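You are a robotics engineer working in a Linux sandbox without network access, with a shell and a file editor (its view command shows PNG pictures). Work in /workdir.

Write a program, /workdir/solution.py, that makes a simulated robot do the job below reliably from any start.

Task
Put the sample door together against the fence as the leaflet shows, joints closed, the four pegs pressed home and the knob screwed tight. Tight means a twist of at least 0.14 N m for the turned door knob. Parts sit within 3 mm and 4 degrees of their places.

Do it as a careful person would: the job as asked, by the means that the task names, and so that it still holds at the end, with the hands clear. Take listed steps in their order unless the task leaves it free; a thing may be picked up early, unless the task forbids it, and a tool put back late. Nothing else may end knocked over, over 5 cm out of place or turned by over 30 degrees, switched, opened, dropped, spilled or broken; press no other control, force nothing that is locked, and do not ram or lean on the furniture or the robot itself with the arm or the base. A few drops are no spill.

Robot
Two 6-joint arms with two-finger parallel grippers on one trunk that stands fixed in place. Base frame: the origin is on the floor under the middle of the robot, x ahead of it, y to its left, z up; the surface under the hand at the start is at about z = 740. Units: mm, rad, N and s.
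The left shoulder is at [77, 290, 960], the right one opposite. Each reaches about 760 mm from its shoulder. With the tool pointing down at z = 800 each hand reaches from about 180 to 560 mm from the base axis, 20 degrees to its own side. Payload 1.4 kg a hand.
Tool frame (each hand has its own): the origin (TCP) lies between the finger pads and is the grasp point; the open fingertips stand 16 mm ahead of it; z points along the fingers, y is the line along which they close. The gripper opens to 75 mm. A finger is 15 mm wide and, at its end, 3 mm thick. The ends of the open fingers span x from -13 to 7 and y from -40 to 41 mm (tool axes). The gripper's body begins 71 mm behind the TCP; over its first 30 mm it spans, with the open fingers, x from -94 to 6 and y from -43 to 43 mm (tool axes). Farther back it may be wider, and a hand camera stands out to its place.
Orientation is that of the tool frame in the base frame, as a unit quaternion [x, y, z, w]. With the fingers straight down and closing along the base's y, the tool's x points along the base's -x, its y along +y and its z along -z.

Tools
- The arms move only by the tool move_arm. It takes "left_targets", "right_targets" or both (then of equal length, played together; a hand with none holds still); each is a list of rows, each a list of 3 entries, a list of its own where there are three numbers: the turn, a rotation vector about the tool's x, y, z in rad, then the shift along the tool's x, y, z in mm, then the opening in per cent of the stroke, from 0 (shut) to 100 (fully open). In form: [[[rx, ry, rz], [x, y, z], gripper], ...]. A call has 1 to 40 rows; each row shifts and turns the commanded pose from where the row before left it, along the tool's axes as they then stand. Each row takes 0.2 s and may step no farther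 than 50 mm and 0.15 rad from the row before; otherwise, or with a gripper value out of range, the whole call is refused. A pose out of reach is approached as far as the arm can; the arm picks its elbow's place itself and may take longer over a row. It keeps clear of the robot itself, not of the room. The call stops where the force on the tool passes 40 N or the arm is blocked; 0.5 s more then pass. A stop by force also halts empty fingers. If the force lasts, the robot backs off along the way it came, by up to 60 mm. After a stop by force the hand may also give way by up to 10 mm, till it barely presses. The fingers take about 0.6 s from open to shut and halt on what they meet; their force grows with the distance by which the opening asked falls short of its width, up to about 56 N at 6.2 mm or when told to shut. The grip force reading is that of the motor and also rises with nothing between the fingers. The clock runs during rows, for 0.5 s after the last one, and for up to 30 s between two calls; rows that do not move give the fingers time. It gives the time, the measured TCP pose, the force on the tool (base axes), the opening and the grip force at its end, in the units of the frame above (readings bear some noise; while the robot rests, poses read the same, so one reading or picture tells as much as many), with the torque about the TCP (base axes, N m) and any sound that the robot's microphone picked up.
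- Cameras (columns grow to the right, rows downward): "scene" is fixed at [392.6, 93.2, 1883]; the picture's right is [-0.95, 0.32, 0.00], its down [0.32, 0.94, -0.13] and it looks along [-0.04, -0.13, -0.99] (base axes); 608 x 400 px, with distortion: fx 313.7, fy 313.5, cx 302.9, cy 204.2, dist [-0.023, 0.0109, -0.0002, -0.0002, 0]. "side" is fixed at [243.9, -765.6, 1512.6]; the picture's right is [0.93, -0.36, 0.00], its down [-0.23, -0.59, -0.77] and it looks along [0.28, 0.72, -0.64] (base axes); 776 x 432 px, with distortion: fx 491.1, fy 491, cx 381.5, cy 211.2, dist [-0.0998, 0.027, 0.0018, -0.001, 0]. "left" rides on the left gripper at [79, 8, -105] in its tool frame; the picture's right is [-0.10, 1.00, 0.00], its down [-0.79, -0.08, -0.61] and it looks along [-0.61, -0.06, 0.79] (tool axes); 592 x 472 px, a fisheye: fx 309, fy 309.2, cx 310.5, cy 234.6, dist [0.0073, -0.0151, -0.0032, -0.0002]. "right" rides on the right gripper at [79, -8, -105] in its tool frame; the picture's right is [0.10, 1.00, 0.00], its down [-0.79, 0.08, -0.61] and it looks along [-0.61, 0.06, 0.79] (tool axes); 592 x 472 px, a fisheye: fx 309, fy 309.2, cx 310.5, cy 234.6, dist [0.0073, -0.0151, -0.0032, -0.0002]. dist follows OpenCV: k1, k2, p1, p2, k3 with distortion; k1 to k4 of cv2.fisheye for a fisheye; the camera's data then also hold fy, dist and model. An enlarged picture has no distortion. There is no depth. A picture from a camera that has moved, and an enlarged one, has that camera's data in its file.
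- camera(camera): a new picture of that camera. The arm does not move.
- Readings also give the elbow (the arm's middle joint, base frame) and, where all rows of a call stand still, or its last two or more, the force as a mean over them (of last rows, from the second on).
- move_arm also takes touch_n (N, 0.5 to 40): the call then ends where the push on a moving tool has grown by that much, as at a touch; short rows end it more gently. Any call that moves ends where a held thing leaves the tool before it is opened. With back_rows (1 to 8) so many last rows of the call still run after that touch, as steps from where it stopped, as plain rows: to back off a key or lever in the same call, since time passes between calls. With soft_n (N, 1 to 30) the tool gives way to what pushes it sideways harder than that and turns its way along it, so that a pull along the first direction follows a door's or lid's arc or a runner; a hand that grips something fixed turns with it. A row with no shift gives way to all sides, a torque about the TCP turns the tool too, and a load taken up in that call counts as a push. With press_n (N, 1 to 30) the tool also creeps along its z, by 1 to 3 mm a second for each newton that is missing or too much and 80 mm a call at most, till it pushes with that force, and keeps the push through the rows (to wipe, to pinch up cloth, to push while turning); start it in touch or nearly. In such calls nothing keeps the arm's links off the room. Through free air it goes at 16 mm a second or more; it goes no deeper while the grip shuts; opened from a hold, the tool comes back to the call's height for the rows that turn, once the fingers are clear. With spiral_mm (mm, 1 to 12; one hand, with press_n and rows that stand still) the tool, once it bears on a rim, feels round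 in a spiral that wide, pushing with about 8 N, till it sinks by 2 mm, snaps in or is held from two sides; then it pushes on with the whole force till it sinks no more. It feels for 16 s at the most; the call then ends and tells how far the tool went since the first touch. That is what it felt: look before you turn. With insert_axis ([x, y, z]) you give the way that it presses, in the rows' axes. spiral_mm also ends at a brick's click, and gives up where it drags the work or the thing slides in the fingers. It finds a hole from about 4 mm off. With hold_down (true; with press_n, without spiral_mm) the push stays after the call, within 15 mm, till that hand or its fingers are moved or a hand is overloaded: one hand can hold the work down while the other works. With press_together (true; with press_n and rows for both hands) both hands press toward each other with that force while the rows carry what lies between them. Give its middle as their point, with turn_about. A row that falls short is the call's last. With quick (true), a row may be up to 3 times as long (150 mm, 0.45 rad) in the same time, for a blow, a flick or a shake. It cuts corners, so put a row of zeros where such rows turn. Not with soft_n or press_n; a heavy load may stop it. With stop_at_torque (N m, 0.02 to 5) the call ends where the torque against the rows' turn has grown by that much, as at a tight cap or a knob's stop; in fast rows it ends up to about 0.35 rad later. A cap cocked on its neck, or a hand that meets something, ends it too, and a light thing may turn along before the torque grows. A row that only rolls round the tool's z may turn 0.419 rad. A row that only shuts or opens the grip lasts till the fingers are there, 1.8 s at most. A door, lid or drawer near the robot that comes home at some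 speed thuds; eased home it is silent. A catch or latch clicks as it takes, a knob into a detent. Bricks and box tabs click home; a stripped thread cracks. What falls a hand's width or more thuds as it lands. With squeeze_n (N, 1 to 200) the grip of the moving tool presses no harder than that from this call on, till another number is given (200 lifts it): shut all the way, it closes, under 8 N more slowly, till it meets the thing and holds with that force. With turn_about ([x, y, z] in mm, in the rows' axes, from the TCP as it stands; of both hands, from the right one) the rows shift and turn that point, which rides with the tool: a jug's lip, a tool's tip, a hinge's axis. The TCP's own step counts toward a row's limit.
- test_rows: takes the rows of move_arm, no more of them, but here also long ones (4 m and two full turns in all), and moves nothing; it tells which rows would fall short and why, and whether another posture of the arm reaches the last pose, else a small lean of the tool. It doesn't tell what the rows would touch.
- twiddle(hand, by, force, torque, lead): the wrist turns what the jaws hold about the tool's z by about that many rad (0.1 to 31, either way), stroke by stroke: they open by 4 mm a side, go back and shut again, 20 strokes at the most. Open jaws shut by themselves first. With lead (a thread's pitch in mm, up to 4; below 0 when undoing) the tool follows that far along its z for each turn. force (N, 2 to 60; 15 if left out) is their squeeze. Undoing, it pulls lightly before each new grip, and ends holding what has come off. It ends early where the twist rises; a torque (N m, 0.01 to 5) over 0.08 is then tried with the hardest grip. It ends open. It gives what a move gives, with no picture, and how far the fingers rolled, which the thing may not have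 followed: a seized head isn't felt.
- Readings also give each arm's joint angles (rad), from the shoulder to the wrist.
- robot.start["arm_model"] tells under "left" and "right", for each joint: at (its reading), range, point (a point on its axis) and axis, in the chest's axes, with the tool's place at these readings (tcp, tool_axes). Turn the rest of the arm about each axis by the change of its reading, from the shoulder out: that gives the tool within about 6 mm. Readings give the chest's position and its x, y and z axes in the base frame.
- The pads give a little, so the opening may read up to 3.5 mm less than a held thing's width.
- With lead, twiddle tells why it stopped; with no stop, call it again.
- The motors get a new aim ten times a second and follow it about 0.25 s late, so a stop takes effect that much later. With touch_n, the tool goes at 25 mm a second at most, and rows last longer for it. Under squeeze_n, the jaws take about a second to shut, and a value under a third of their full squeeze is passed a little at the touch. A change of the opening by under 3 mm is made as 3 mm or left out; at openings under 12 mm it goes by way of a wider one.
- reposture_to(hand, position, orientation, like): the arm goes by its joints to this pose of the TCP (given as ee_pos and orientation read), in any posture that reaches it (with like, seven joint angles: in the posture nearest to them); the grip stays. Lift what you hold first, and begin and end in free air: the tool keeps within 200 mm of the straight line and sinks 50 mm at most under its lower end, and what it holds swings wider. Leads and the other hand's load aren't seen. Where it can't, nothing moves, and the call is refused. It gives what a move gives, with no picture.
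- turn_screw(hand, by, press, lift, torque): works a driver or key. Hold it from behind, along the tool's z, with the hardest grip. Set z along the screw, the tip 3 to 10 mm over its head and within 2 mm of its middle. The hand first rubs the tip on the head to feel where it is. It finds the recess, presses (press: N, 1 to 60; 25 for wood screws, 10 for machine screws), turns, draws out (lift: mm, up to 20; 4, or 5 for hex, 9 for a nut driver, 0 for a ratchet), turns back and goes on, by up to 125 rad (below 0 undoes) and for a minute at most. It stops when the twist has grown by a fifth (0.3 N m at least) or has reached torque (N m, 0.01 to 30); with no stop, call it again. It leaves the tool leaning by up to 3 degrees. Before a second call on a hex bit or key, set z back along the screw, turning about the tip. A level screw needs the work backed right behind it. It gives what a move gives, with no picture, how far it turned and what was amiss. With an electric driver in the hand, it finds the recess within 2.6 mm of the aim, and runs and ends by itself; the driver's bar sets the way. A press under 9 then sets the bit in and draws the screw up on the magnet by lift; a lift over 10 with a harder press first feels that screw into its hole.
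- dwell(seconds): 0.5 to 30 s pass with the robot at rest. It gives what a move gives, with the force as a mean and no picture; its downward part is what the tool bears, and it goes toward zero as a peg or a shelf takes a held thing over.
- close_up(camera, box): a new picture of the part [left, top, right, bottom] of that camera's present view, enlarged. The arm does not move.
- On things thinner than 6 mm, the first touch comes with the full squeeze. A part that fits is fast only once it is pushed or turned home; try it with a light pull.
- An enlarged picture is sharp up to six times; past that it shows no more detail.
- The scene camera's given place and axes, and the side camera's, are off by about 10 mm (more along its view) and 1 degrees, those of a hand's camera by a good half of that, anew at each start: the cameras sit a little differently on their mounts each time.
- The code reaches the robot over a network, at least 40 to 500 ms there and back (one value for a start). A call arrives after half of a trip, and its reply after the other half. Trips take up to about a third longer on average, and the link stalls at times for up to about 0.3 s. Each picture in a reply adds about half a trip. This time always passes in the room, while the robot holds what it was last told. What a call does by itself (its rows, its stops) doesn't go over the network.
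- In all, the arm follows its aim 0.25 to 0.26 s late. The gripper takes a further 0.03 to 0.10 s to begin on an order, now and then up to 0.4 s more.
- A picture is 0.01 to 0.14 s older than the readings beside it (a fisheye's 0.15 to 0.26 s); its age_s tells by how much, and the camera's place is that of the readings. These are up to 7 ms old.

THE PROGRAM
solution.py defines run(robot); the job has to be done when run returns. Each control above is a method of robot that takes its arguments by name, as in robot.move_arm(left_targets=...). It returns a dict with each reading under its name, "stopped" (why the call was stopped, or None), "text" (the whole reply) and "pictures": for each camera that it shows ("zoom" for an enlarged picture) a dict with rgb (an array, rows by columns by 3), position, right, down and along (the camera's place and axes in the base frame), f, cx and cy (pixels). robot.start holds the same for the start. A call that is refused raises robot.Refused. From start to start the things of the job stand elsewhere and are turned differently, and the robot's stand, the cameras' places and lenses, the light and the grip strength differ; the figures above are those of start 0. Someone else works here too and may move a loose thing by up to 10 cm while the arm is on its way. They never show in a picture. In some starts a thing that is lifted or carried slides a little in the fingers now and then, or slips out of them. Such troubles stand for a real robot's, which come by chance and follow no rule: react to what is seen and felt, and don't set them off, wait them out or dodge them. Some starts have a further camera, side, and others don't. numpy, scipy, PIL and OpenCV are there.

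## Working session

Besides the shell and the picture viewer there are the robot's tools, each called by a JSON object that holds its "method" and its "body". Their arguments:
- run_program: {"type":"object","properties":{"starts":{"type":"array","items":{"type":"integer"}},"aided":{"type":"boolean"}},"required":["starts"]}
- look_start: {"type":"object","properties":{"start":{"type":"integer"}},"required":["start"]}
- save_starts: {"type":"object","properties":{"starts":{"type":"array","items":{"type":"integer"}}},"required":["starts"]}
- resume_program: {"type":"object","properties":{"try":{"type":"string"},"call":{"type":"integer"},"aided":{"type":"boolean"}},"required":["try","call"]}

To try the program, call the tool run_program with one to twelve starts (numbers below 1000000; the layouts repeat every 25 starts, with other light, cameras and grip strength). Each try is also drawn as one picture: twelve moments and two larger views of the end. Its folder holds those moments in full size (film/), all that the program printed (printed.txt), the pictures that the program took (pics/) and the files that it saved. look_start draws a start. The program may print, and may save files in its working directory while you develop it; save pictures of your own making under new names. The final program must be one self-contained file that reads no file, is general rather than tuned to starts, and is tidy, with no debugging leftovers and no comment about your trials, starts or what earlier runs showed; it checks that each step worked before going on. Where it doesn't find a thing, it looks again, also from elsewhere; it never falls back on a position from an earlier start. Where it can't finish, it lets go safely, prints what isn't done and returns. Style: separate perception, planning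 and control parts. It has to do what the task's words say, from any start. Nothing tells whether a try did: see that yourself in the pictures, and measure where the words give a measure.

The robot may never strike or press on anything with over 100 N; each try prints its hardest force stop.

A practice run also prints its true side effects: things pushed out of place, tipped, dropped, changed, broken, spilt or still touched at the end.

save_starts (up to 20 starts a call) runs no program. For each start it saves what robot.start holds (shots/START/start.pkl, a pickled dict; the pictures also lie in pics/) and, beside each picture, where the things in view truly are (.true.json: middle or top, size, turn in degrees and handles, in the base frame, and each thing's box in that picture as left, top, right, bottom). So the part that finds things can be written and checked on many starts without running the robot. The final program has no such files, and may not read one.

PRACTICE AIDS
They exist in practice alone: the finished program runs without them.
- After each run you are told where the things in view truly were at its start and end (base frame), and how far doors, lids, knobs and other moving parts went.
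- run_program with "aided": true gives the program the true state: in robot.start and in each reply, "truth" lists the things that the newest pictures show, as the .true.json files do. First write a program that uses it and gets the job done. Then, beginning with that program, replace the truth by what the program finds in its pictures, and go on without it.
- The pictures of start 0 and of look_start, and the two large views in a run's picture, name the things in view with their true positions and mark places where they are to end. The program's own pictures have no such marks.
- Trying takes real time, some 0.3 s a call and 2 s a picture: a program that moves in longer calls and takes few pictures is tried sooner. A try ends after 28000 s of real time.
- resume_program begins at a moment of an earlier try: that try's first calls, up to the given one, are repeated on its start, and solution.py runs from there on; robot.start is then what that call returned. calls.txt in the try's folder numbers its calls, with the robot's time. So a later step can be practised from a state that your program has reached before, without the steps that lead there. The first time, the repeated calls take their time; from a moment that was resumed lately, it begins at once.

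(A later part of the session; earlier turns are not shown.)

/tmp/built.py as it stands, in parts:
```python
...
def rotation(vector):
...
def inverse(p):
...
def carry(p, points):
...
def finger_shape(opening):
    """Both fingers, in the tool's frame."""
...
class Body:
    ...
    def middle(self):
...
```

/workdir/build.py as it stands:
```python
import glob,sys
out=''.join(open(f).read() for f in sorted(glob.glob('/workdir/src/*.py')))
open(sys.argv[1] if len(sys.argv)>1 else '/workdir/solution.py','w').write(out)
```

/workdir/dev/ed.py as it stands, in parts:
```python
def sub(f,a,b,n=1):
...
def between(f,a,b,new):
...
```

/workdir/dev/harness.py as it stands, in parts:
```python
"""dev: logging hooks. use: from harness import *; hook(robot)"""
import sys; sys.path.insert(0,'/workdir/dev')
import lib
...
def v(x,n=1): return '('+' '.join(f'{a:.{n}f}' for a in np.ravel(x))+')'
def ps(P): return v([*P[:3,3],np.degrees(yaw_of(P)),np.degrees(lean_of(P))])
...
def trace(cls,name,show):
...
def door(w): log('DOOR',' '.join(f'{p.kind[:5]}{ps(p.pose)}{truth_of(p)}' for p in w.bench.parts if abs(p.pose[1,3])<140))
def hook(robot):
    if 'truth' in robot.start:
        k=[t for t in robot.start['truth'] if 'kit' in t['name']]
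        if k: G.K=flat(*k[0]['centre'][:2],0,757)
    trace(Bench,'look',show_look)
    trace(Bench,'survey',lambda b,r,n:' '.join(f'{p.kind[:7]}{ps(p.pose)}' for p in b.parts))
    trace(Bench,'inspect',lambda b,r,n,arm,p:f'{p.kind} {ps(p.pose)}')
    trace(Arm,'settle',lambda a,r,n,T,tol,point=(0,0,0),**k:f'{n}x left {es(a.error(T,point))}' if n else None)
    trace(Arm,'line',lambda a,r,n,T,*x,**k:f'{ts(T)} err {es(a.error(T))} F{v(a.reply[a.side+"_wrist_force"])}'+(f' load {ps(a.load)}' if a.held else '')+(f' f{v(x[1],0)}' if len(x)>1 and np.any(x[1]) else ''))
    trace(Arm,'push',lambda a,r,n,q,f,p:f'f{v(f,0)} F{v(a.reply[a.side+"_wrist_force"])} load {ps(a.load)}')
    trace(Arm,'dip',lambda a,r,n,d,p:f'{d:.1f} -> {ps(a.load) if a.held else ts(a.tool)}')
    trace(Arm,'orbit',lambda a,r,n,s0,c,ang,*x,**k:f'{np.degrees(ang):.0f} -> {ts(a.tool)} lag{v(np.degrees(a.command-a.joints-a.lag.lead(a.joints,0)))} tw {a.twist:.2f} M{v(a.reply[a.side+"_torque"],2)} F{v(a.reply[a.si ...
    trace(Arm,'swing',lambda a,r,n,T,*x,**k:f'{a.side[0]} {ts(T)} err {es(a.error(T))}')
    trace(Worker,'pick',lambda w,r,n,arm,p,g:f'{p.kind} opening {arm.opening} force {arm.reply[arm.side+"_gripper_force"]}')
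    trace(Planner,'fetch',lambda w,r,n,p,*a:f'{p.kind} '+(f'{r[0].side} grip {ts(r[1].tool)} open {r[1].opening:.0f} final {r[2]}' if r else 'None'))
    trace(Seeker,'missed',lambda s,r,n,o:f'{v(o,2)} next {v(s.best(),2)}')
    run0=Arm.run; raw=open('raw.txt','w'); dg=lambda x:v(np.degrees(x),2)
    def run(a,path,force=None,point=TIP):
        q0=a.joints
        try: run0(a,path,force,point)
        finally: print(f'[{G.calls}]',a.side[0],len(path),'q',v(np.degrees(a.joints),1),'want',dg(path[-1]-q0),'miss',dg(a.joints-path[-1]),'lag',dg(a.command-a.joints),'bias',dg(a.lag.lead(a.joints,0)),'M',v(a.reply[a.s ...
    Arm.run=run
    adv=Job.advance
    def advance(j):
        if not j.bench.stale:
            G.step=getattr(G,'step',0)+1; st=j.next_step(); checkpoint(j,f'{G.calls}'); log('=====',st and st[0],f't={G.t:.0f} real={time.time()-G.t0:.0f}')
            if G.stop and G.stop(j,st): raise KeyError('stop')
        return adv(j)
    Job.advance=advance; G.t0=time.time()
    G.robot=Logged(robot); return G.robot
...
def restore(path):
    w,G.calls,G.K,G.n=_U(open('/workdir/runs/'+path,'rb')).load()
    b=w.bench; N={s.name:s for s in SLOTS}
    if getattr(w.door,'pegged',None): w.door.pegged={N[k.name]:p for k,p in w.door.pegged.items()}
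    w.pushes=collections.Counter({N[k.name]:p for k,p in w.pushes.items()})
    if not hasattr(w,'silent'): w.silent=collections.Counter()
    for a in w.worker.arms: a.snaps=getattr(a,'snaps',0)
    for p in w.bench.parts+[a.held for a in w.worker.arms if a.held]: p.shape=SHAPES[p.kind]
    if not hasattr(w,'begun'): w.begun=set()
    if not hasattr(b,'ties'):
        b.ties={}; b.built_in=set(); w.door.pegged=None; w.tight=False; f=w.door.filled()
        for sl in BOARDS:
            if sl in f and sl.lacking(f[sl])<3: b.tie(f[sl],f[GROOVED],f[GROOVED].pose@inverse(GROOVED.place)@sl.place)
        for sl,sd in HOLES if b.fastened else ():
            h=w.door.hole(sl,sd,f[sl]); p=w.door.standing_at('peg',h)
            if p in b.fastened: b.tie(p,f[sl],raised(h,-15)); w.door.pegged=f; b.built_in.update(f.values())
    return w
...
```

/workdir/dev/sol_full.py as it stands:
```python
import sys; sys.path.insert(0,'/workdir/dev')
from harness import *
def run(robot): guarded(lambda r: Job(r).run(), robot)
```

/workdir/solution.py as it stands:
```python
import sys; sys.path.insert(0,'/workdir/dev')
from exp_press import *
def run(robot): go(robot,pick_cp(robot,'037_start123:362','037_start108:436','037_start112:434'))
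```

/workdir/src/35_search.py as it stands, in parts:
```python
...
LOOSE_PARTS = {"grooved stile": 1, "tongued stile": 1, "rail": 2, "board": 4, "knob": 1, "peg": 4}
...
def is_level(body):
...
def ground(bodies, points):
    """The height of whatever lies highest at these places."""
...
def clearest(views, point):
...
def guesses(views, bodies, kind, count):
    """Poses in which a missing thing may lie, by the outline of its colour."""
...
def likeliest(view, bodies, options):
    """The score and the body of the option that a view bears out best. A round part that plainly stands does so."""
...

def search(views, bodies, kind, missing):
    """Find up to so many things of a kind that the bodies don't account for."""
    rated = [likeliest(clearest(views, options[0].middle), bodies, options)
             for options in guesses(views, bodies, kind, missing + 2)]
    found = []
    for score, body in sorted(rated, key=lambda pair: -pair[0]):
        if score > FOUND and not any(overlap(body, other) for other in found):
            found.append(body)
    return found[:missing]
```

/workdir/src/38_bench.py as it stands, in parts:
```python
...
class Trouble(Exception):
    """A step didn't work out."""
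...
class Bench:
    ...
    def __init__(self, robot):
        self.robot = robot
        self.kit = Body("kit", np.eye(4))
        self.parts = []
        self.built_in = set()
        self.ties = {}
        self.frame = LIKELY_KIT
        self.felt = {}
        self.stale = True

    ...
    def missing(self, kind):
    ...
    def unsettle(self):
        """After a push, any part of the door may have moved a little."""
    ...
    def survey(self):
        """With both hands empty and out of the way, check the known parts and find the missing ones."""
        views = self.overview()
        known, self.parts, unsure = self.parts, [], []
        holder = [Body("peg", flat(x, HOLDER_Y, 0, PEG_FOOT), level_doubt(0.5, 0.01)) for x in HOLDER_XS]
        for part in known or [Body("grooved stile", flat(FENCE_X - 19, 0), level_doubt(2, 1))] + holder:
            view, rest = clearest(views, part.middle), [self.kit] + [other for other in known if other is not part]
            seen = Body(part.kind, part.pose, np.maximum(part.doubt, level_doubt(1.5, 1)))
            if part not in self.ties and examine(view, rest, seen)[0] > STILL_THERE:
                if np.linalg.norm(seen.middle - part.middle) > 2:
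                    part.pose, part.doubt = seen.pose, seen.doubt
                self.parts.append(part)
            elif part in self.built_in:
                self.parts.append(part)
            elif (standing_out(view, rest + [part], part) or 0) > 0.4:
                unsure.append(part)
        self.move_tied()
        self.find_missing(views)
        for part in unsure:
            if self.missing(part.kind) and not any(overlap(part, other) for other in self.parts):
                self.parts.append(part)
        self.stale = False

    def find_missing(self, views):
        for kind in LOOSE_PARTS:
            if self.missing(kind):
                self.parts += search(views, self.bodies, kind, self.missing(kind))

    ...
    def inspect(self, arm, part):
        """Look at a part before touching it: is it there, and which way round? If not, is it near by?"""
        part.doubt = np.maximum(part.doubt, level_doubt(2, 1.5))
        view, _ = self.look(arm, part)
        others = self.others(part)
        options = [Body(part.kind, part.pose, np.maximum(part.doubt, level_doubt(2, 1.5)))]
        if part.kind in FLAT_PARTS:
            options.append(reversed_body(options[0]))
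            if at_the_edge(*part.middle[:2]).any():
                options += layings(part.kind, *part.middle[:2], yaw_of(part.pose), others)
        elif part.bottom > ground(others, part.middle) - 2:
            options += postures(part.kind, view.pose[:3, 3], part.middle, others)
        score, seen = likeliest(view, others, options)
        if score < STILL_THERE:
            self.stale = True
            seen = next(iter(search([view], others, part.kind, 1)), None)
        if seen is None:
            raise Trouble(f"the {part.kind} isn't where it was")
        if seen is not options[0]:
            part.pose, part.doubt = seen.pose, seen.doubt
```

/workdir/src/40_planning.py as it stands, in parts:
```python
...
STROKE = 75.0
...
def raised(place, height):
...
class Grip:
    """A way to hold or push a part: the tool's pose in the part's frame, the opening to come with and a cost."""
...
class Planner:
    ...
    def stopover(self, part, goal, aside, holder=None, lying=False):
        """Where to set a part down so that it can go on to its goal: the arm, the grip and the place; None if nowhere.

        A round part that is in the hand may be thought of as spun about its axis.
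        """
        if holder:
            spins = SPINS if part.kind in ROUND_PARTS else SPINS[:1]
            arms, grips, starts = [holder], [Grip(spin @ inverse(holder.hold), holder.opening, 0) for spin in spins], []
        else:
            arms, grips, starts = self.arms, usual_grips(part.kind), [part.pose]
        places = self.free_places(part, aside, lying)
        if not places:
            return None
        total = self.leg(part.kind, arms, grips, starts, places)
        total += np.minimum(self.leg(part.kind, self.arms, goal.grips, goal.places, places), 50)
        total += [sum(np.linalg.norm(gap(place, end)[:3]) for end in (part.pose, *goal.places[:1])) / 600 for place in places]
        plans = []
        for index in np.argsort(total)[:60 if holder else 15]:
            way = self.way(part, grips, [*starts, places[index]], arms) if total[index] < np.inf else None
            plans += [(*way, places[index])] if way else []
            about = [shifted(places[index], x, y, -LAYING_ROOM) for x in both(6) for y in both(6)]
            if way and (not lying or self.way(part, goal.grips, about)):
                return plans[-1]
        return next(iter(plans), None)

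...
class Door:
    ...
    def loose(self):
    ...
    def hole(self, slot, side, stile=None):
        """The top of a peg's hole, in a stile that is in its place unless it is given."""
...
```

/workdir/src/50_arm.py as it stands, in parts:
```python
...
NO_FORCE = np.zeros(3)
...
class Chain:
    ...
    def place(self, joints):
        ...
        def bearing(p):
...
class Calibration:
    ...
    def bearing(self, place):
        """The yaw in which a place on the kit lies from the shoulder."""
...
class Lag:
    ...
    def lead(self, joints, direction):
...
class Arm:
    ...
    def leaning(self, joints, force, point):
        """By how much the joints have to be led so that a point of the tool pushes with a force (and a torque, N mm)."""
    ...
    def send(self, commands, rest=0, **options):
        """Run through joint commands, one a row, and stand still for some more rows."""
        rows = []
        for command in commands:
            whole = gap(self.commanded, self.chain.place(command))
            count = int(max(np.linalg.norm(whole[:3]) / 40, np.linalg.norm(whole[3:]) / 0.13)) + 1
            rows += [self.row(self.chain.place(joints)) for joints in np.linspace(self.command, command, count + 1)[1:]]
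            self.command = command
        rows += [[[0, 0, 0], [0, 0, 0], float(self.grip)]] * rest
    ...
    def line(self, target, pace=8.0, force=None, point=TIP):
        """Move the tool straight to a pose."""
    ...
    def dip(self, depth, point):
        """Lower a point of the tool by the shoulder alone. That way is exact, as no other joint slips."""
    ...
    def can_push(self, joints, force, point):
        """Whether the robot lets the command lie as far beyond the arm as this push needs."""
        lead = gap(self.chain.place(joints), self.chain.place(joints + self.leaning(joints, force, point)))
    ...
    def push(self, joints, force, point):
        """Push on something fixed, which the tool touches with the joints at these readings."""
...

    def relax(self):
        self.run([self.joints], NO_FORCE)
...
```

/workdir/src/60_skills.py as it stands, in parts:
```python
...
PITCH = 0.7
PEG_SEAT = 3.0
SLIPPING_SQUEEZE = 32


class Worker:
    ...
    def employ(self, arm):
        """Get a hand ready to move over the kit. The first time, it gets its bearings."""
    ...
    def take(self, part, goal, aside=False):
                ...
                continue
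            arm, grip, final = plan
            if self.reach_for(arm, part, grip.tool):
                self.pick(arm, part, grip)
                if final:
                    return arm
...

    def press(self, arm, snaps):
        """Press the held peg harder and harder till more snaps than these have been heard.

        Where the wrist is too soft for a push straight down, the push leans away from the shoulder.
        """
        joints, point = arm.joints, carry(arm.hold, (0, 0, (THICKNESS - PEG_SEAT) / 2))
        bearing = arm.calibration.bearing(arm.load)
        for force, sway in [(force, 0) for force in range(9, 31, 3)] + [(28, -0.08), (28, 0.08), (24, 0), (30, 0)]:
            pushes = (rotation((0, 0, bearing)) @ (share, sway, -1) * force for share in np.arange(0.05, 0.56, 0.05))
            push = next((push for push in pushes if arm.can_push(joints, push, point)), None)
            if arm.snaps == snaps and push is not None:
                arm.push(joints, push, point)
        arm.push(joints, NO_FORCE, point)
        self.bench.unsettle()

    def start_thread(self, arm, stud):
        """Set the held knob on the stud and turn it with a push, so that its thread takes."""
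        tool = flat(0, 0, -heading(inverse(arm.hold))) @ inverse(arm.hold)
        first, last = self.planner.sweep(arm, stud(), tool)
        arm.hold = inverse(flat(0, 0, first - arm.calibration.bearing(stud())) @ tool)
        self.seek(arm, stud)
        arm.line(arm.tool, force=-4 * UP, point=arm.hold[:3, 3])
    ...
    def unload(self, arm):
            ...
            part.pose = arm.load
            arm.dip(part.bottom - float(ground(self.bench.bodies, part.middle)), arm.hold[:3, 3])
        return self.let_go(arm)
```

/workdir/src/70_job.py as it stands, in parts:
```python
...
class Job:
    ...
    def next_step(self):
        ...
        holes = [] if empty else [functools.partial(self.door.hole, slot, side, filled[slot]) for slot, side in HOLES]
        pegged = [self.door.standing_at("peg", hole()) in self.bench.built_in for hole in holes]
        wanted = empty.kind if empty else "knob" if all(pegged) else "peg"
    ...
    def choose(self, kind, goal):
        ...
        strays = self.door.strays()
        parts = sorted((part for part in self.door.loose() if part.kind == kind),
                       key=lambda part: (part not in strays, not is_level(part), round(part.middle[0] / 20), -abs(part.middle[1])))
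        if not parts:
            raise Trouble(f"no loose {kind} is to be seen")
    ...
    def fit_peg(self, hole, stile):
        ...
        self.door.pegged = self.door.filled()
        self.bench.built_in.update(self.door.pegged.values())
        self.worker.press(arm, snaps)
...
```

```bash
cd /workdir; cat > /tmp/e.py <<'E'
import sys; sys.path.insert(0,'/workdir/dev')
from ed import *
A='src/50_arm.py'; S='src/60_skills.py'; J='src/70_job.py'; B='src/38_bench.py'; P='src/40_planning.py'; F='src/35_search.py'
sub(A,'''        rows = []
        for command in commands:
            whole = gap(self.commanded, self.chain.place(command))
            count = int(max(np.linalg.norm(whole[:3]) / 40, np.linalg.norm(whole[3:]) / 0.13)) + 1
''','''        rows, stride = [], 3.2 if options.get("quick") else 1
        for command in commands:
            whole = gap(self.commanded, self.chain.place(command))
            count = int(max(np.linalg.norm(whole[:3]) / 40, np.linalg.norm(whole[3:]) / 0.13) / stride) + 1
''')
sub(A,'''    def relax(self):''','''    def thrust(self, joints, steady, peak, point):
        """From a steady push, push harder for a moment."""
        low, high = (joints + self.lag.lead(joints, 0) + self.leaning(joints, force, point) for force in (steady, peak))
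        self.send([high, high, low, low], quick=True)

    def relax(self):''')
sub(A,'"""Whether the robot lets the command lie as far beyond the arm as this push needs."""','"""Whether the robot lets the command stay as far beyond the arm as this push needs."""')
between(S,'    def press(self','    def start_thread','''    def press(self, arm, snaps):
        """Press the held peg harder and harder till more snaps than these have been heard, or the robot stops the push.

        A push that leans away from the shoulder bends the soft wrist less. What is still too much for it is given as
        a short thrust.
        """
        joints, point = arm.joints, carry(arm.hold, (0, 0, (THICKNESS - PEG_SEAT) / 2))
        outward, steady = rotation((0, 0, arm.calibration.bearing(arm.load))), NO_FORCE
        with contextlib.suppress(Trouble):
            for force in itertools.takewhile(lambda _: arm.snaps == snaps, range(9, HARDEST_PUSH + 1, 3)):
                pushes = [outward @ (share, 0, -1) * force for share in (0.05, 0.1, 0.15, 0.2)]
                bearable = [push for push in pushes if arm.can_push(joints, push, point)]
                if bearable:
                    steady = bearable[0]
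                    arm.push(joints, steady, point)
                else:
                    arm.thrust(joints, steady, pushes[-1], point)
        arm.push(joints, NO_FORCE, point)
        self.bench.unsettle()

''')
sub(S,'PEG_SEAT = 3.0\n','PEG_SEAT = 3.0\nHARDEST_PUSH = 51\n')
sub(J,'hole()) in self.bench.built_in for hole','hole()) in self.bench.ties for hole')
sub(J,'self.bench.built_in.update(self.door.pegged.values())','self.bench.built_in.update([peg, *self.door.pegged.values()])')
sub(J,'''        parts = sorted((part for part in self.door.loose() if part.kind == kind),
                       key=lambda part: (part not in strays, not is_level(part), round(part.middle[0] / 20), -abs(part.middle[1])))
''','''
        def rank(part):
            awkward = part.has_fallen or part.bottom < -5 or not is_level(part)
            return part not in strays, awkward, round(part.middle[0] / 20), -abs(part.middle[1])
        parts = sorted((part for part in self.door.loose() if part.kind == kind), key=rank)
''')
sub(B,'''        if seen is None:
            raise Trouble(f"the {part.kind} isn't where it was")
''','''        if seen is None:
            if part.kind in ROUND_PARTS and part not in self.built_in:
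                self.parts.remove(part)
                self.mistaken.append(part)
            self.built_in -= {part} - set(self.ties)
            raise Trouble(f"the {part.kind} isn't where it was")
''')
sub(B,'        self.ties = {}\n','        self.ties = {}\n        self.mistaken = []\n')
sub(B,'        self.find_missing(views)\n','        self.find_missing(views, self.mistaken)\n')
sub(B,'''    def find_missing(self, views):
        for kind in LOOSE_PARTS:
            if self.missing(kind):
                self.parts += search(views, self.bodies, kind, self.missing(kind))''','''    def find_missing(self, views, ruled_out=()):
        for kind in LOOSE_PARTS:
            if self.missing(kind):
                self.parts += search(views, self.bodies, kind, self.missing(kind), ruled_out)''')
sub(F,'''def search(views, bodies, kind, missing):
    """Find up to so many things of a kind that the bodies don't account for."""
    rated = [likeliest(clearest(views, options[0].middle), bodies, options)
             for options in guesses(views, bodies, kind, missing + 2)]
''','''def search(views, bodies, kind, missing, ruled_out=()):
    """Find up to so many things of a kind that the bodies don't account for, but none where one was seen by mistake."""
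    rated = [likeliest(clearest(views, options[0].middle), bodies, options)
             for options in guesses(views, bodies, kind, missing + 2 + len(ruled_out))
             if all(other.kind != kind or np.linalg.norm(other.middle - options[0].middle) > 20 for other in ruled_out)]
''')
sub(P,'''            arms, grips, starts = [holder], [Grip(spin @ inverse(holder.hold), holder.opening, 0) for spin in spins], []
''','''            tool = inverse(holder.hold)
            if part.kind in FLAT_PARTS:
                tool = raised(tool, max(0, 2 - carry(tool, finger_shape(STROKE).corners)[:, 2].min()))
            arms, grips, starts = [holder], [Grip(spin @ tool, holder.opening, 0) for spin in spins], []
''')
sub(S,'''            arm.dip(part.bottom - float(ground(self.bench.bodies, part.middle)), arm.hold[:3, 3])
''','''            arm.line(raised(arm.tool, float(ground(self.bench.bodies, part.middle)) - part.bottom), force=NO_FORCE)
''')
sub(S,'''            arm, grip, final = plan
            if self.reach_for''','''            arm, grip, final = plan
            if arm.mount is None:
                self.employ(arm)
            elif self.reach_for''')
sub('dev/harness.py',"    trace(Arm,'dip'","    trace(Arm,'thrust',lambda a,r,n,q,f0,f,p:f'f{v(f,0)} F{v(a.reply[a.side+\"_wrist_force\"])} load {ps(a.load)}')\n    trace(Arm,'dip'")
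sub('dev/harness.py',"    if not hasattr(w,'begun')","    if not hasattr(b,'mistaken'): b.mistaken=[]\n    if not hasattr(w,'begun')")
E
python3 /tmp/e.py; cat src/30_vision.py
```

```text
# ----------------------------------------------------------------------------
# Perception: fitting the shapes to a picture
# ----------------------------------------------------------------------------

# Brightness, red over blue and red over green (logarithms, against the felt),
# each with its spread, for lit and for shaded faces.
TONES = {
    PINE: (((0.55, 0.3, 0.16), (0.22, 0.06, 0.03)), ((-0.1, 0.42, 0.2), (0.35, 0.1, 0.05))),
    CEDAR: (((0.1, 0.75, 0.47), (0.25, 0.13, 0.08)), ((-0.6, 0.8, 0.5), (0.35, 0.16, 0.09))),
    WALNUT: (((-0.15, 0.4, 0.3), (0.2, 0.09, 0.045)), ((-0.85, 0.53, 0.34), (0.35, 0.13, 0.07))),
    FELT: (((0, 0, 0), (0.25, 0.06, 0.04)), ((-0.4, 0.04, 0.02), (0.3, 0.08, 0.045))),
    BLACK: (((-0.65, 0.11, 0.11), (0.25, 0.08, 0.05)), ((-1.1, 0.2, 0.16), (0.3, 0.16, 0.09))),
    STEEL: (((0.2, 0.05, 0.08), (1.0, 1.0, 1.0)),),
    UNKNOWN: (((0.2, 0.2, 0.15), (0.7, 0.3, 0.18)),),
    TABLE: (((0.45, 0.44, 0.245), (0.25, 0.07, 0.035)),),
    DESK_MAT: (((-0.25, 0.0, -0.12), (0.25, 0.07, 0.045)),),
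}
LIT_TONES = np.array([TONES[material][0][0] for material in sorted(TONES)])
TO_TONE = np.array([[1 / 3, 1 / 3, 1 / 3], [1, 0, -1], [1, -1, 0]], np.float32)
WHITE = math.log(255 + 6)
FISHEYE_RADIUS = 312
EDGE_NOISE = 1.5
WELL_MET = 0.75
FIXED_CAMERA = np.diag(spread(0.01, 0.001) ** 2)


def sample(image, pixels):
    """Interpolated values of an image at an array of (column, row) places."""
    places = pixels.reshape(-1, 2).astype(np.float32)
    padded = np.vstack([places, np.zeros((-len(places) % 1024 + 1024, 2), np.float32)]).reshape(-1, 1024, 2)
    values = cv2.remap(image, padded, None, cv2.INTER_LINEAR, borderMode=cv2.BORDER_REPLICATE)
    return values.reshape(-1, *image.shape[2:])[:len(places)].reshape(*pixels.shape[:-1], *image.shape[2:])


def stated_pose(picture):
    axes = np.stack([picture["right"], picture["down"], picture["along"]], axis=1)
    return pose(picture["position"], Rotation.from_matrix(axes).as_matrix())


class View:
    """A picture with its lens, the camera's pose and that pose's covariance.

    Riders are bodies that move with the camera, such as the fingers and what they hold.
    """

    def __init__(self, picture, place, covariance, riders=()):
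        self.rgb = np.asarray(picture["rgb"])[..., :3].astype(np.float32)
        self.size = np.array(self.rgb.shape[1::-1])
        self.focus = np.array([picture["f"], picture.get("fy", picture["f"])])
        self.centre = np.array([picture["cx"], picture["cy"]])
        self.distortion = picture.get("dist")
        self.fisheye = picture.get("model") == "fisheye"
        self.pose = place
        self.covariance = covariance
        self.riders = list(riders)
        self.smooth = cv2.GaussianBlur(self.rgb, (0, 0), 0.6)
        self.tone = np.log(self.smooth + 6) @ TO_TONE.T
        self.felt = None
        self.belief = {}

    def move(self, place):
        change = place @ inverse(self.pose)
        for rider in self.riders:
            rider.pose = change @ rider.pose
        self.pose = place
        return change

    def pixels(self, points):
        local = carry(inverse(self.pose), points)
        across, ahead, k = local[..., :2], local[..., 2:], self.distortion
        if self.fisheye:
            radius = np.maximum(np.linalg.norm(across, axis=-1, keepdims=True), 1e-9)
            angle = np.arctan2(radius, ahead)
            bent = angle * np.polyval([*k[::-1], 1], np.minimum(angle, 1.3) ** 2)
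            return across * bent / radius * self.focus + self.centre
        plane = np.clip(across / np.maximum(ahead, 1e-3), -1.5, 1.5)
        if k is not None:
            x, y = plane[..., 0], plane[..., 1]
            square = x * x + y * y
            scale = 1 + square * (k[0] + square * (k[1] + square * k[4]))
            plane = np.stack([x * scale + 2 * k[2] * x * y + k[3] * (square + 2 * x * x),
                              y * scale + k[2] * (square + 2 * y * y) + 2 * k[3] * x * y], axis=-1)
        return plane * self.focus + self.centre

    def shows(self, pixels, margin=4):
        inside = np.all((pixels > margin) & (pixels < self.size - 1 - margin), axis=-1)
        if self.fisheye:
            inside &= np.linalg.norm(pixels - self.centre, axis=-1) < FISHEYE_RADIUS - margin
        return inside

    def rays(self, pixels):
        """Directions through about these pixels."""
        plane = (pixels - self.centre) / self.focus
        radius = np.linalg.norm(plane, axis=-1, keepdims=True)
        ahead = radius / np.tan(np.maximum(radius, 1e-6)) if self.fisheye else np.ones_like(radius)
        return unit(np.concatenate([plane, ahead], axis=-1)) @ self.pose[:3, :3].T

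    def slopes(self, points):
        """How the pixels of points change as these move along x, y and z."""
        here = self.pixels(points)
        return np.stack([(self.pixels(points + 0.01 * axis) - here) / 0.01 for axis in np.eye(3)], axis=-1)

    def grid(self, bodies, low, high, count):
        """What a grid of rays in a box of pixels meets: points, index of the body, material."""
        low, high = np.maximum(low, 0), np.minimum(high, self.size)
        stride = max(1.0, math.sqrt(np.prod(np.maximum(high - low, 1)) / count))
        columns, rows = np.meshgrid(np.arange(low[0], high[0], stride), np.arange(low[1], high[1], stride))
        pixels = np.stack([columns.ravel(), rows.ravel()], axis=-1)
        rays = self.rays(pixels[self.shows(pixels)])
        reach, owner, material, _ = cast(bodies, self.pose[:3, 3], rays)
        return self.pose[:3, 3] + rays * reach[:, None], owner, material

    def exposed(self, kinds):
        """A material's tones, and what becomes of the lit one where the picture is too bright for it."""
        mean, width = np.array(kinds[0])
        bright = np.linalg.solve(TO_TONE, self.felt + mean + (0.12, 0, 0))
        if bright.max() <= WHITE:
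            return kinds
        glaring = TO_TONE @ np.minimum(bright, WHITE) - self.felt
        return (*kinds, (glaring, width + 0.25 * np.abs(glaring - mean)))

    def balance(self, bodies, fallback=None):
        """Take the felt's colour from where it should show, and judge each pixel's material by it."""
        points, _, material = self.grid(bodies, np.zeros(2), self.size, 3000)
        self.felt = fallback
        if (material == FELT).sum() > 150 or (fallback is None and (material == FELT).any()):
            tones = sample(self.tone, self.pixels(points[material == FELT]))
            cool = tones[tones[:, 2] <= np.median(tones[:, 2]) + 0.04]
            self.felt = np.median(cool, axis=0)
        if self.felt is None:
            self.felt = np.median(self.tone.reshape(-1, 3), axis=0)
        tone = cv2.GaussianBlur(self.tone, (0, 0), 0.8) - np.float32(self.felt)
        likelihood = dict.fromkeys(TONES, 0)
        for material, kinds in TONES.items():
            for mean, width in self.exposed(kinds):
                misfit = np.square((tone - np.float32(mean)) / np.float32(width)) @ np.full(3, -0.5, np.float32)
                likelihood[material] += np.exp(misfit) / np.float32(np.prod(width))
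        total = sum(likelihood.values()) + 1e-6
        self.belief = {material: value / total for material, value in likelihood.items()}


def motion(points, pivot):
    """How points move as a pose about the pivot is nudged: one 3 x 6 matrix each."""
    turning = np.stack([np.cross(axis, points - pivot) for axis in np.eye(3)], axis=-1)
    return np.concatenate([np.broadcast_to(np.eye(3), turning.shape), turning], axis=-1)


def best_step(view, points, maps, layer, pivot, covariance, sign):
    """The likeliest nudge that lays points on high values of their maps (cross-entropy search)."""
    random = np.random.default_rng(0)
    prior = np.linalg.inv(covariance)
    step, cloud = np.zeros(6), covariance
    for size in (900, 400, 300, 200, 200, 150, 150):
        change = nudge(pose(pivot), step) @ pose(-pivot)
        moved = carry(change if sign > 0 else inverse(change), points)
        slopes = sign * view.slopes(moved) @ motion(moved, pivot + step[:3])
        trials = random.multivariate_normal(np.zeros(6), cloud, size)
        offsets = (trials @ slopes.reshape(-1, 6).T).reshape(size, -1, 2)
        blur = float(np.clip(0.25 * offsets.std(axis=0).mean(), 0.6, 8))
        pixels = view.pixels(moved) + offsets
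        score = np.zeros(size)
        for index in np.unique(layer):
            chosen = pixels[:, layer == index]
            values = sample(cv2.GaussianBlur(maps[index], (0, 0), blur), chosen)
            score += np.where(view.shows(chosen, 0), values, 0.5).sum(axis=1)
        steps = step + trials
        score = score / len(points) - 0.002 * np.einsum("ni,ij,nj->n", steps, prior, steps)
        elite = steps[np.argsort(-score)[:max(15, size // 20)]]
        step, cloud = elite.mean(axis=0), 1.3 * np.cov(elite.T) + 0.1 * cloud
    return step


def thinned(groups, count):
    """Indices of about count points from each of several boolean selections."""
    random = np.random.default_rng(0)
    return np.concatenate([random.permutation(np.flatnonzero(group))[:count] for group in groups])


def place_camera(view, bodies):
    """Move the camera roughly to where the colours of the picture match the bodies."""
    points, owner, material = view.grid(bodies, np.zeros(2), view.size, 9000)
    fixed = np.isin(owner, [index for index, body in enumerate(bodies) if body not in view.riders])
    wood = fixed & (material < FELT)
    chosen = thinned([wood, fixed & (material == FELT)], 600)
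    if wood.sum() > 20:
        hidden = view.belief[BLACK] * 0.5
        maps = {kind: view.belief[kind] + hidden for kind in range(BLACK)}
        step = best_step(view, points[chosen], maps, material[chosen], view.pose[:3, 3], view.covariance, -1)
        view.move(nudge(view.pose, step))


def surroundings(view, bodies, body, border, count=2500):
    """Points on a body and round its outline as the view has them, and which are which."""
    outline = view.pixels(carry(body.pose, body.shape.points))
    points, owner, material = view.grid(bodies, outline.min(axis=0) - border, outline.max(axis=0) + border, count)
    own = body.shape.solids[0].material
    index = bodies.index(body)
    if not len(points):
        return points, np.zeros(0, bool), np.zeros(0, bool)
    rim, nearest = cKDTree(outline).query(view.pixels(points))
    hiding = [i for i, other in enumerate(bodies) if other.kind in ("fingers", "palm")]
    around = (owner != index) & (material != own) & (rim < border) & ~np.isin(owner, hiding)
    eye = view.pose[:3, 3]
    depth = np.linalg.norm(carry(body.pose, body.shape.points[nearest]) - eye, axis=1)
    points = np.where(around[:, None], eye + unit(points - eye) * depth[:, None], points)
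    return points, (owner == index) & (material == own), around


def pixel_doubt(view, points, pivot, covariance):
    slopes = view.slopes(points) @ motion(points, pivot)
    return float(np.sqrt(np.median(np.einsum("nik,kl,nil->n", slopes, covariance, slopes))))


def place_body(view, bodies, body):
    """Roughly the pose in which the picture shows a doubtful body's colour."""
    covariance = body.covariance
    corners = carry(body.pose, body.shape.points)
    corners = corners[view.shows(view.pixels(corners))]
    doubt = pixel_doubt(view, corners, body.pose[:3, 3], covariance) if len(corners) > 10 else 0
    if doubt < 2:
        return body.pose
    points, inside, around = surroundings(view, bodies, body, float(np.clip(1.5 * doubt, 6, 25)))
    if inside.sum() <= 20:
        return body.pose
    chosen = thinned([inside, around], 350)
    belief = view.belief[body.shape.solids[0].material]
    return nudge(body.pose, best_step(view, points[chosen], [1 - belief, belief], inside[chosen].astype(int),
                                      body.pose[:3, 3], covariance, 1))


def standing_out(view, bodies, body):
    """By how much more a body's colour shows on it than round it, from 0 to 1; None if it is out of sight."""
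    points, inside, around = surroundings(view, bodies, body, 7, 1500)
    if inside.sum() < 12:
        return None
    belief = sample(view.belief[body.shape.solids[0].material], view.pixels(points))
    return float(max(0.0, belief[inside].mean() - belief[around].sum() / max(around.sum(), 1)))


def expected_tone(bodies, eye, rays):
    """The tone, distance and material that rays should meet."""
    reach, owner, material, normal = cast(bodies, eye, rays)
    light = 0.5 + 0.5 * np.clip(normal[:, 2], 0, 1)
    for index in np.unique(owner[material <= CEDAR]):
        chosen = np.flatnonzero(owner == index)
        spots = eye + rays[chosen] * reach[chosen, None] + 0.4 * normal[chosen]
        covered = depth_in(bodies[index], spots[None] + np.array([[[0, 0, 4]], [[0, 0, 8.5]]])).max(axis=0) > 0
        light[chosen[covered]] = 0.25
    tone = LIT_TONES[material]
    tone[:, 0] += np.log(light)
    return tone, reach, material


def in_the_dark(view, bodies, peg):
    """The points of a peg that can't be made out: before a hole, or in the shade of the fingers that hold it."""
    rims = np.vstack([carry(body.pose, body.shape.points[body.shape.marked]) for body in bodies])
    apart = cKDTree(view.pixels(rims)).query(view.pixels(carry(peg.pose, peg.shape.points)))[0]
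    return (apart < 8) | ((peg.shape.points[:, 2] > 20) & (peg in view.riders))


class Edges:
    """The points of the bodies' edges that a view should show, with the step in tone across each."""

    def __init__(self, view, bodies, wanted):
        eye = view.pose[:3, 3]
        found = []
        for index, body in enumerate(bodies):
            if body in wanted:
                points = carry(body.pose, body.shape.points)
                ahead = (points - eye) @ view.pose[:3, 2] > 20
                plain = ~in_the_dark(view, bodies, body) if body.kind == "peg" else True
                chosen = np.flatnonzero(view.shows(view.pixels(points), 6) & ahead & plain)
                found.append((np.full(len(chosen), index), body.shape.points[chosen], points[chosen],
                              body.shape.tangents[chosen] @ body.pose[:3, :3].T, body.shape.marked[chosen]))
        owner, local, points, tangents, marked = (np.concatenate(column) for column in zip(*found))
        sight = points - eye
        distance = np.linalg.norm(sight, axis=1)
        across = np.cross(unit(sight), tangents)
        near = cast(bodies, eye, unit(sight))[0] > distance - 1.5
        keep = near & (np.linalg.norm(across, axis=1) > 0.25)
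        owner, local, sight, across, distance, marked = (
            column[keep] for column in (owner, local, sight, unit(across), distance, marked))
        (tone_a, reach_a, kind_a), (tone_b, reach_b, kind_b) = (
            expected_tone(bodies, eye, unit(sight + side * across)) for side in (0.25, -0.25))
        self.contrast = tone_a - tone_b
        strength = np.linalg.norm(self.contrast, axis=1)
        self.unsigned = marked | ((np.maximum(kind_a, kind_b) >= STEEL) & (kind_a != BLACK) & (kind_b != BLACK))
        self.strength = np.where(self.unsigned, 0.4, strength)
        slack = np.array([4.0 if body.kind in ROUND_PARTS else 1.5 for body in bodies])[owner]
        keep = (np.abs(np.minimum(reach_a, reach_b) - distance) < slack) & (marked | (strength > 0.12))
        keep &= (kind_a != BLACK) | (kind_b != BLACK)
        self.owner, self.local, self.across = owner[keep], local[keep], across[keep]
        self.contrast, self.unsigned, self.strength = self.contrast[keep], self.unsigned[keep], self.strength[keep]
        self.marked = marked[keep]

    def points(self, bodies):
        points = np.empty_like(self.local)
        for index in np.unique(self.owner):
            points[self.owner == index] = carry(bodies[index].pose, self.local[self.owner == index])
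        return points

    def agreement(self, view, points):
        """How well the picture's tone steps as the edges should, if they lie at these points: from 0 to 1 each."""
        pixels = view.pixels(points)
        normal = 1.2 * unit(view.pixels(points + 0.1 * self.across) - pixels)
        step = sample(view.tone, pixels + normal) - sample(view.tone, pixels - normal)
        fitting = np.where(self.unsigned, np.linalg.norm(step, axis=-1), (step * unit(self.contrast)).sum(axis=-1))
        return np.clip(fitting / (0.5 * self.strength), 0, 1) * view.shows(pixels)

    def match(self, view, points, radius):
        """For each point: pixels per mm across its edge, how far off the picture's edge lies, and if one is there."""
        slopes = view.slopes(points)
        sight = points - view.pose[:3, 3]
        along = unit(np.einsum("nij,nj->ni", slopes, np.cross(self.across, sight)))
        normal = along[:, ::-1] * (-1, 1)
        normal *= np.sign(np.einsum("ni,nij,nj->n", normal, slopes, self.across))[:, None]
        steps = np.arange(-radius - 1, radius + 1.01, 0.5)
        lines = view.pixels(points)[:, None] + steps[:, None] * normal[:, None]
        tone, colour = (np.gradient(sum(sample(image, lines + side * along[:, None]) for side in (-1, 0, 1)), axis=1)
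                        * 2 / 3 for image in (view.tone, view.smooth))
        steep = np.linalg.norm(colour, axis=2)
        fitting = np.where(self.unsigned[:, None], 0.7 * np.linalg.norm(tone, axis=2),
                           np.einsum("nki,ni->nk", tone, unit(self.contrast)))
        peak = (steep[:, 1:-1] >= steep[:, :-2]) & (steep[:, 1:-1] > steep[:, 2:])
        merit = np.minimum(fitting[:, 1:-1], 0.25 * self.strength[:, None]) * np.exp(-(steps[1:-1] / radius) ** 2)
        best = np.where(peak, merit, 0).argmax(axis=1) + 1
        rows = np.arange(len(best))
        before, top, after = steep[rows, best - 1], steep[rows, best], steep[rows, best + 1]
        offset = steps[best] + 0.25 * (before - after) / np.minimum(before - 2 * top + after, -1e-6)
        there = peak[rows, best - 1] & (fitting[rows, best] > 0.015 + 0.04 * self.strength)
        return np.einsum("ni,nij->nj", normal, slopes), np.clip(offset, -radius - 1, radius + 1), there


def slide(view, bodies, body):
    """By how much to shift a body along its length so that the edges across it are met better."""
    size = body.shape.high - body.shape.low
    axis = body.pose[:3, size.argmax()]
    if axis @ body.covariance[:3, :3] @ axis < 0.25:
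        return np.zeros(3)
    edges = Edges(view, bodies, [body])
    crossing = np.abs(edges.across @ axis) > 0.2
    shifts = np.linspace(-1, 1, 161) * (6 + 0.1 * size.max())
    scores = edges.agreement(view, edges.points(bodies) + shifts[:, None, None] * axis)[:, crossing].sum(axis=1)
    return shifts[scores.argmax()] * axis * (scores.max() > 1.15 * scores[np.abs(shifts) < 1].max() + 1)


class Fit:
    """Moves the camera and the doubtful bodies till their edges lie on the picture's.

    Afterwards it holds the camera's covariance, each moved body's doubt, and for each body how
    many edge points it has in view, the share that was met and the evidence that they add up to.
    """

    def __init__(self, view, bodies, wanted, priors, radii=(7, 4, 2.5, 2)):
        free = [body for body in wanted if body.doubt is not None]
        self.priors = priors = dict(priors)
        information = block_diag(*(np.linalg.inv(item.covariance) for item in [view] + free))
        for turn, radius in enumerate(radii):
            if turn % 2 == 0:
                edges = Edges(view, bodies, wanted)
            points = edges.points(bodies)
            gain, offset, there = edges.match(view, points, radius)
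            rows = np.zeros((len(points), len(information)))
            fixed = np.isin(edges.owner, [i for i, body in enumerate(bodies) if body not in view.riders])
            rows[fixed, :6] = -np.einsum("ni,nij->nj", gain[fixed], motion(points[fixed], view.pose[:3, 3]))
            for slot, body in enumerate(free, 1):
                own = edges.owner == bodies.index(body)
                rows[own, 6 * slot:6 * slot + 6] = np.einsum("ni,nij->nj", gain[own], motion(points[own], body.pose[:3, 3]))
            drift = np.concatenate([gap(priors.get(item, item.pose), item.pose) for item in [view] + free])
            step = np.zeros(len(information))
            for width in np.geomspace(radius / 2, radius / 4, 6):
                weight = there * np.minimum(edges.strength / 0.6, 1) / (1 + ((offset - rows @ step) / width) ** 2) ** 2
                normal = rows.T @ (rows * weight[:, None]) / EDGE_NOISE ** 2 + information
                step = np.linalg.solve(normal, rows.T @ (weight * offset) / EDGE_NOISE ** 2 - information @ drift)
            for slot, item in enumerate([view] + free):
                priors.setdefault(item, item.pose)
                if slot:
                    item.pose = nudge(item.pose, step[6 * slot:6 * slot + 6])
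            change = view.move(nudge(view.pose, step[:6]))
            priors.update({rider: change @ priors[rider] for rider in view.riders if rider in priors})
        covariance = np.linalg.inv(normal)
        met = there & (np.abs(offset - rows @ step) < 0.8)
        self.covariance = covariance[:6, :6]
        axes = block_diag(np.eye(6), *(body.axes for body in free))
        self.doubts = dict(zip(free, np.sqrt(np.diag(axes.T @ covariance @ axes)).reshape(-1, 6)[1:]))
        self.counts = {body: int((edges.owner == bodies.index(body)).sum()) for body in wanted}
        self.shares = {body: met[edges.owner == bodies.index(body)].sum() / max(self.counts[body], 1) for body in wanted}
        votes = np.where(met, 1, -0.5) * np.where(edges.marked, 3, 1)
        self.evidence = {body: votes[edges.owner == bodies.index(body)].sum() for body in wanted}
        self.count = int(fixed.sum())
        self.share = met[fixed].sum() / max(self.count, 1)
        self.poses = {body: body.pose for body in wanted}

    def beats(self, other, body):
        return self.evidence[body] > other.evidence[body] + 3 + 0.02 * other.counts[body]


def fit_alone(view, bodies, body, prior):
    """Fit one body to a view whose camera is known: from where it is, from where its colour shows and from farther
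    along its length. A later fit is kept if it is clearly the better one."""
    def attempt(start, centre, rival=None):
        body.pose = start
        fit = Fit(view, bodies, [body], {body: centre}, (4, 3, 2.5, 2))
        kept = fit if rival is None or fit.beats(rival, body) else rival
        body.pose = kept.poses[body]
        return kept

    covariance, view.covariance = view.covariance, FIXED_CAMERA
    best = attempt(body.pose, prior)
    if best.shares[body] < WELL_MET:
        body.pose = prior
        best = attempt(place_body(view, bodies, body), prior, best)
    shift = slide(view, bodies, body)
    if shift.any():
        best = attempt(shifted(body.pose, *shift), shifted(prior, *shift), best)
    view.covariance = covariance
    return best


def hand_bodies(tool, opening):
    return [Body("fingers", tool, shape=finger_shape(round(opening * 4) / 4)), Body("palm", tool)]


def fit_mount(picture, mount, covariance, opening, felt):
    """Where a hand's camera truly sits in the tool's frame, judged by the outline of the fingers."""
    view = View(picture, mount, covariance)
    bodies = hand_bodies(np.eye(4), opening)
    view.balance([], felt)
    points, inside, around = surroundings(view, bodies, bodies[0], 22, 9000)
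    chosen = thinned([inside, around], 600)
    maps = [1 - view.belief[BLACK], view.belief[BLACK]]
    view.move(nudge(mount, best_step(view, points[chosen], maps, inside[chosen].astype(int),
                                     mount[:3, 3], covariance, -1)))
    return view, Fit(view, bodies, bodies[:1], {view: mount})
```

```bash
cd /workdir; python3 build.py /tmp/s.py && python3 -m pyflakes /tmp/s.py 2>&1 | head; cp dev/sol_full.py solution.py
```

```text
python3.13: No module named pyflakes
```

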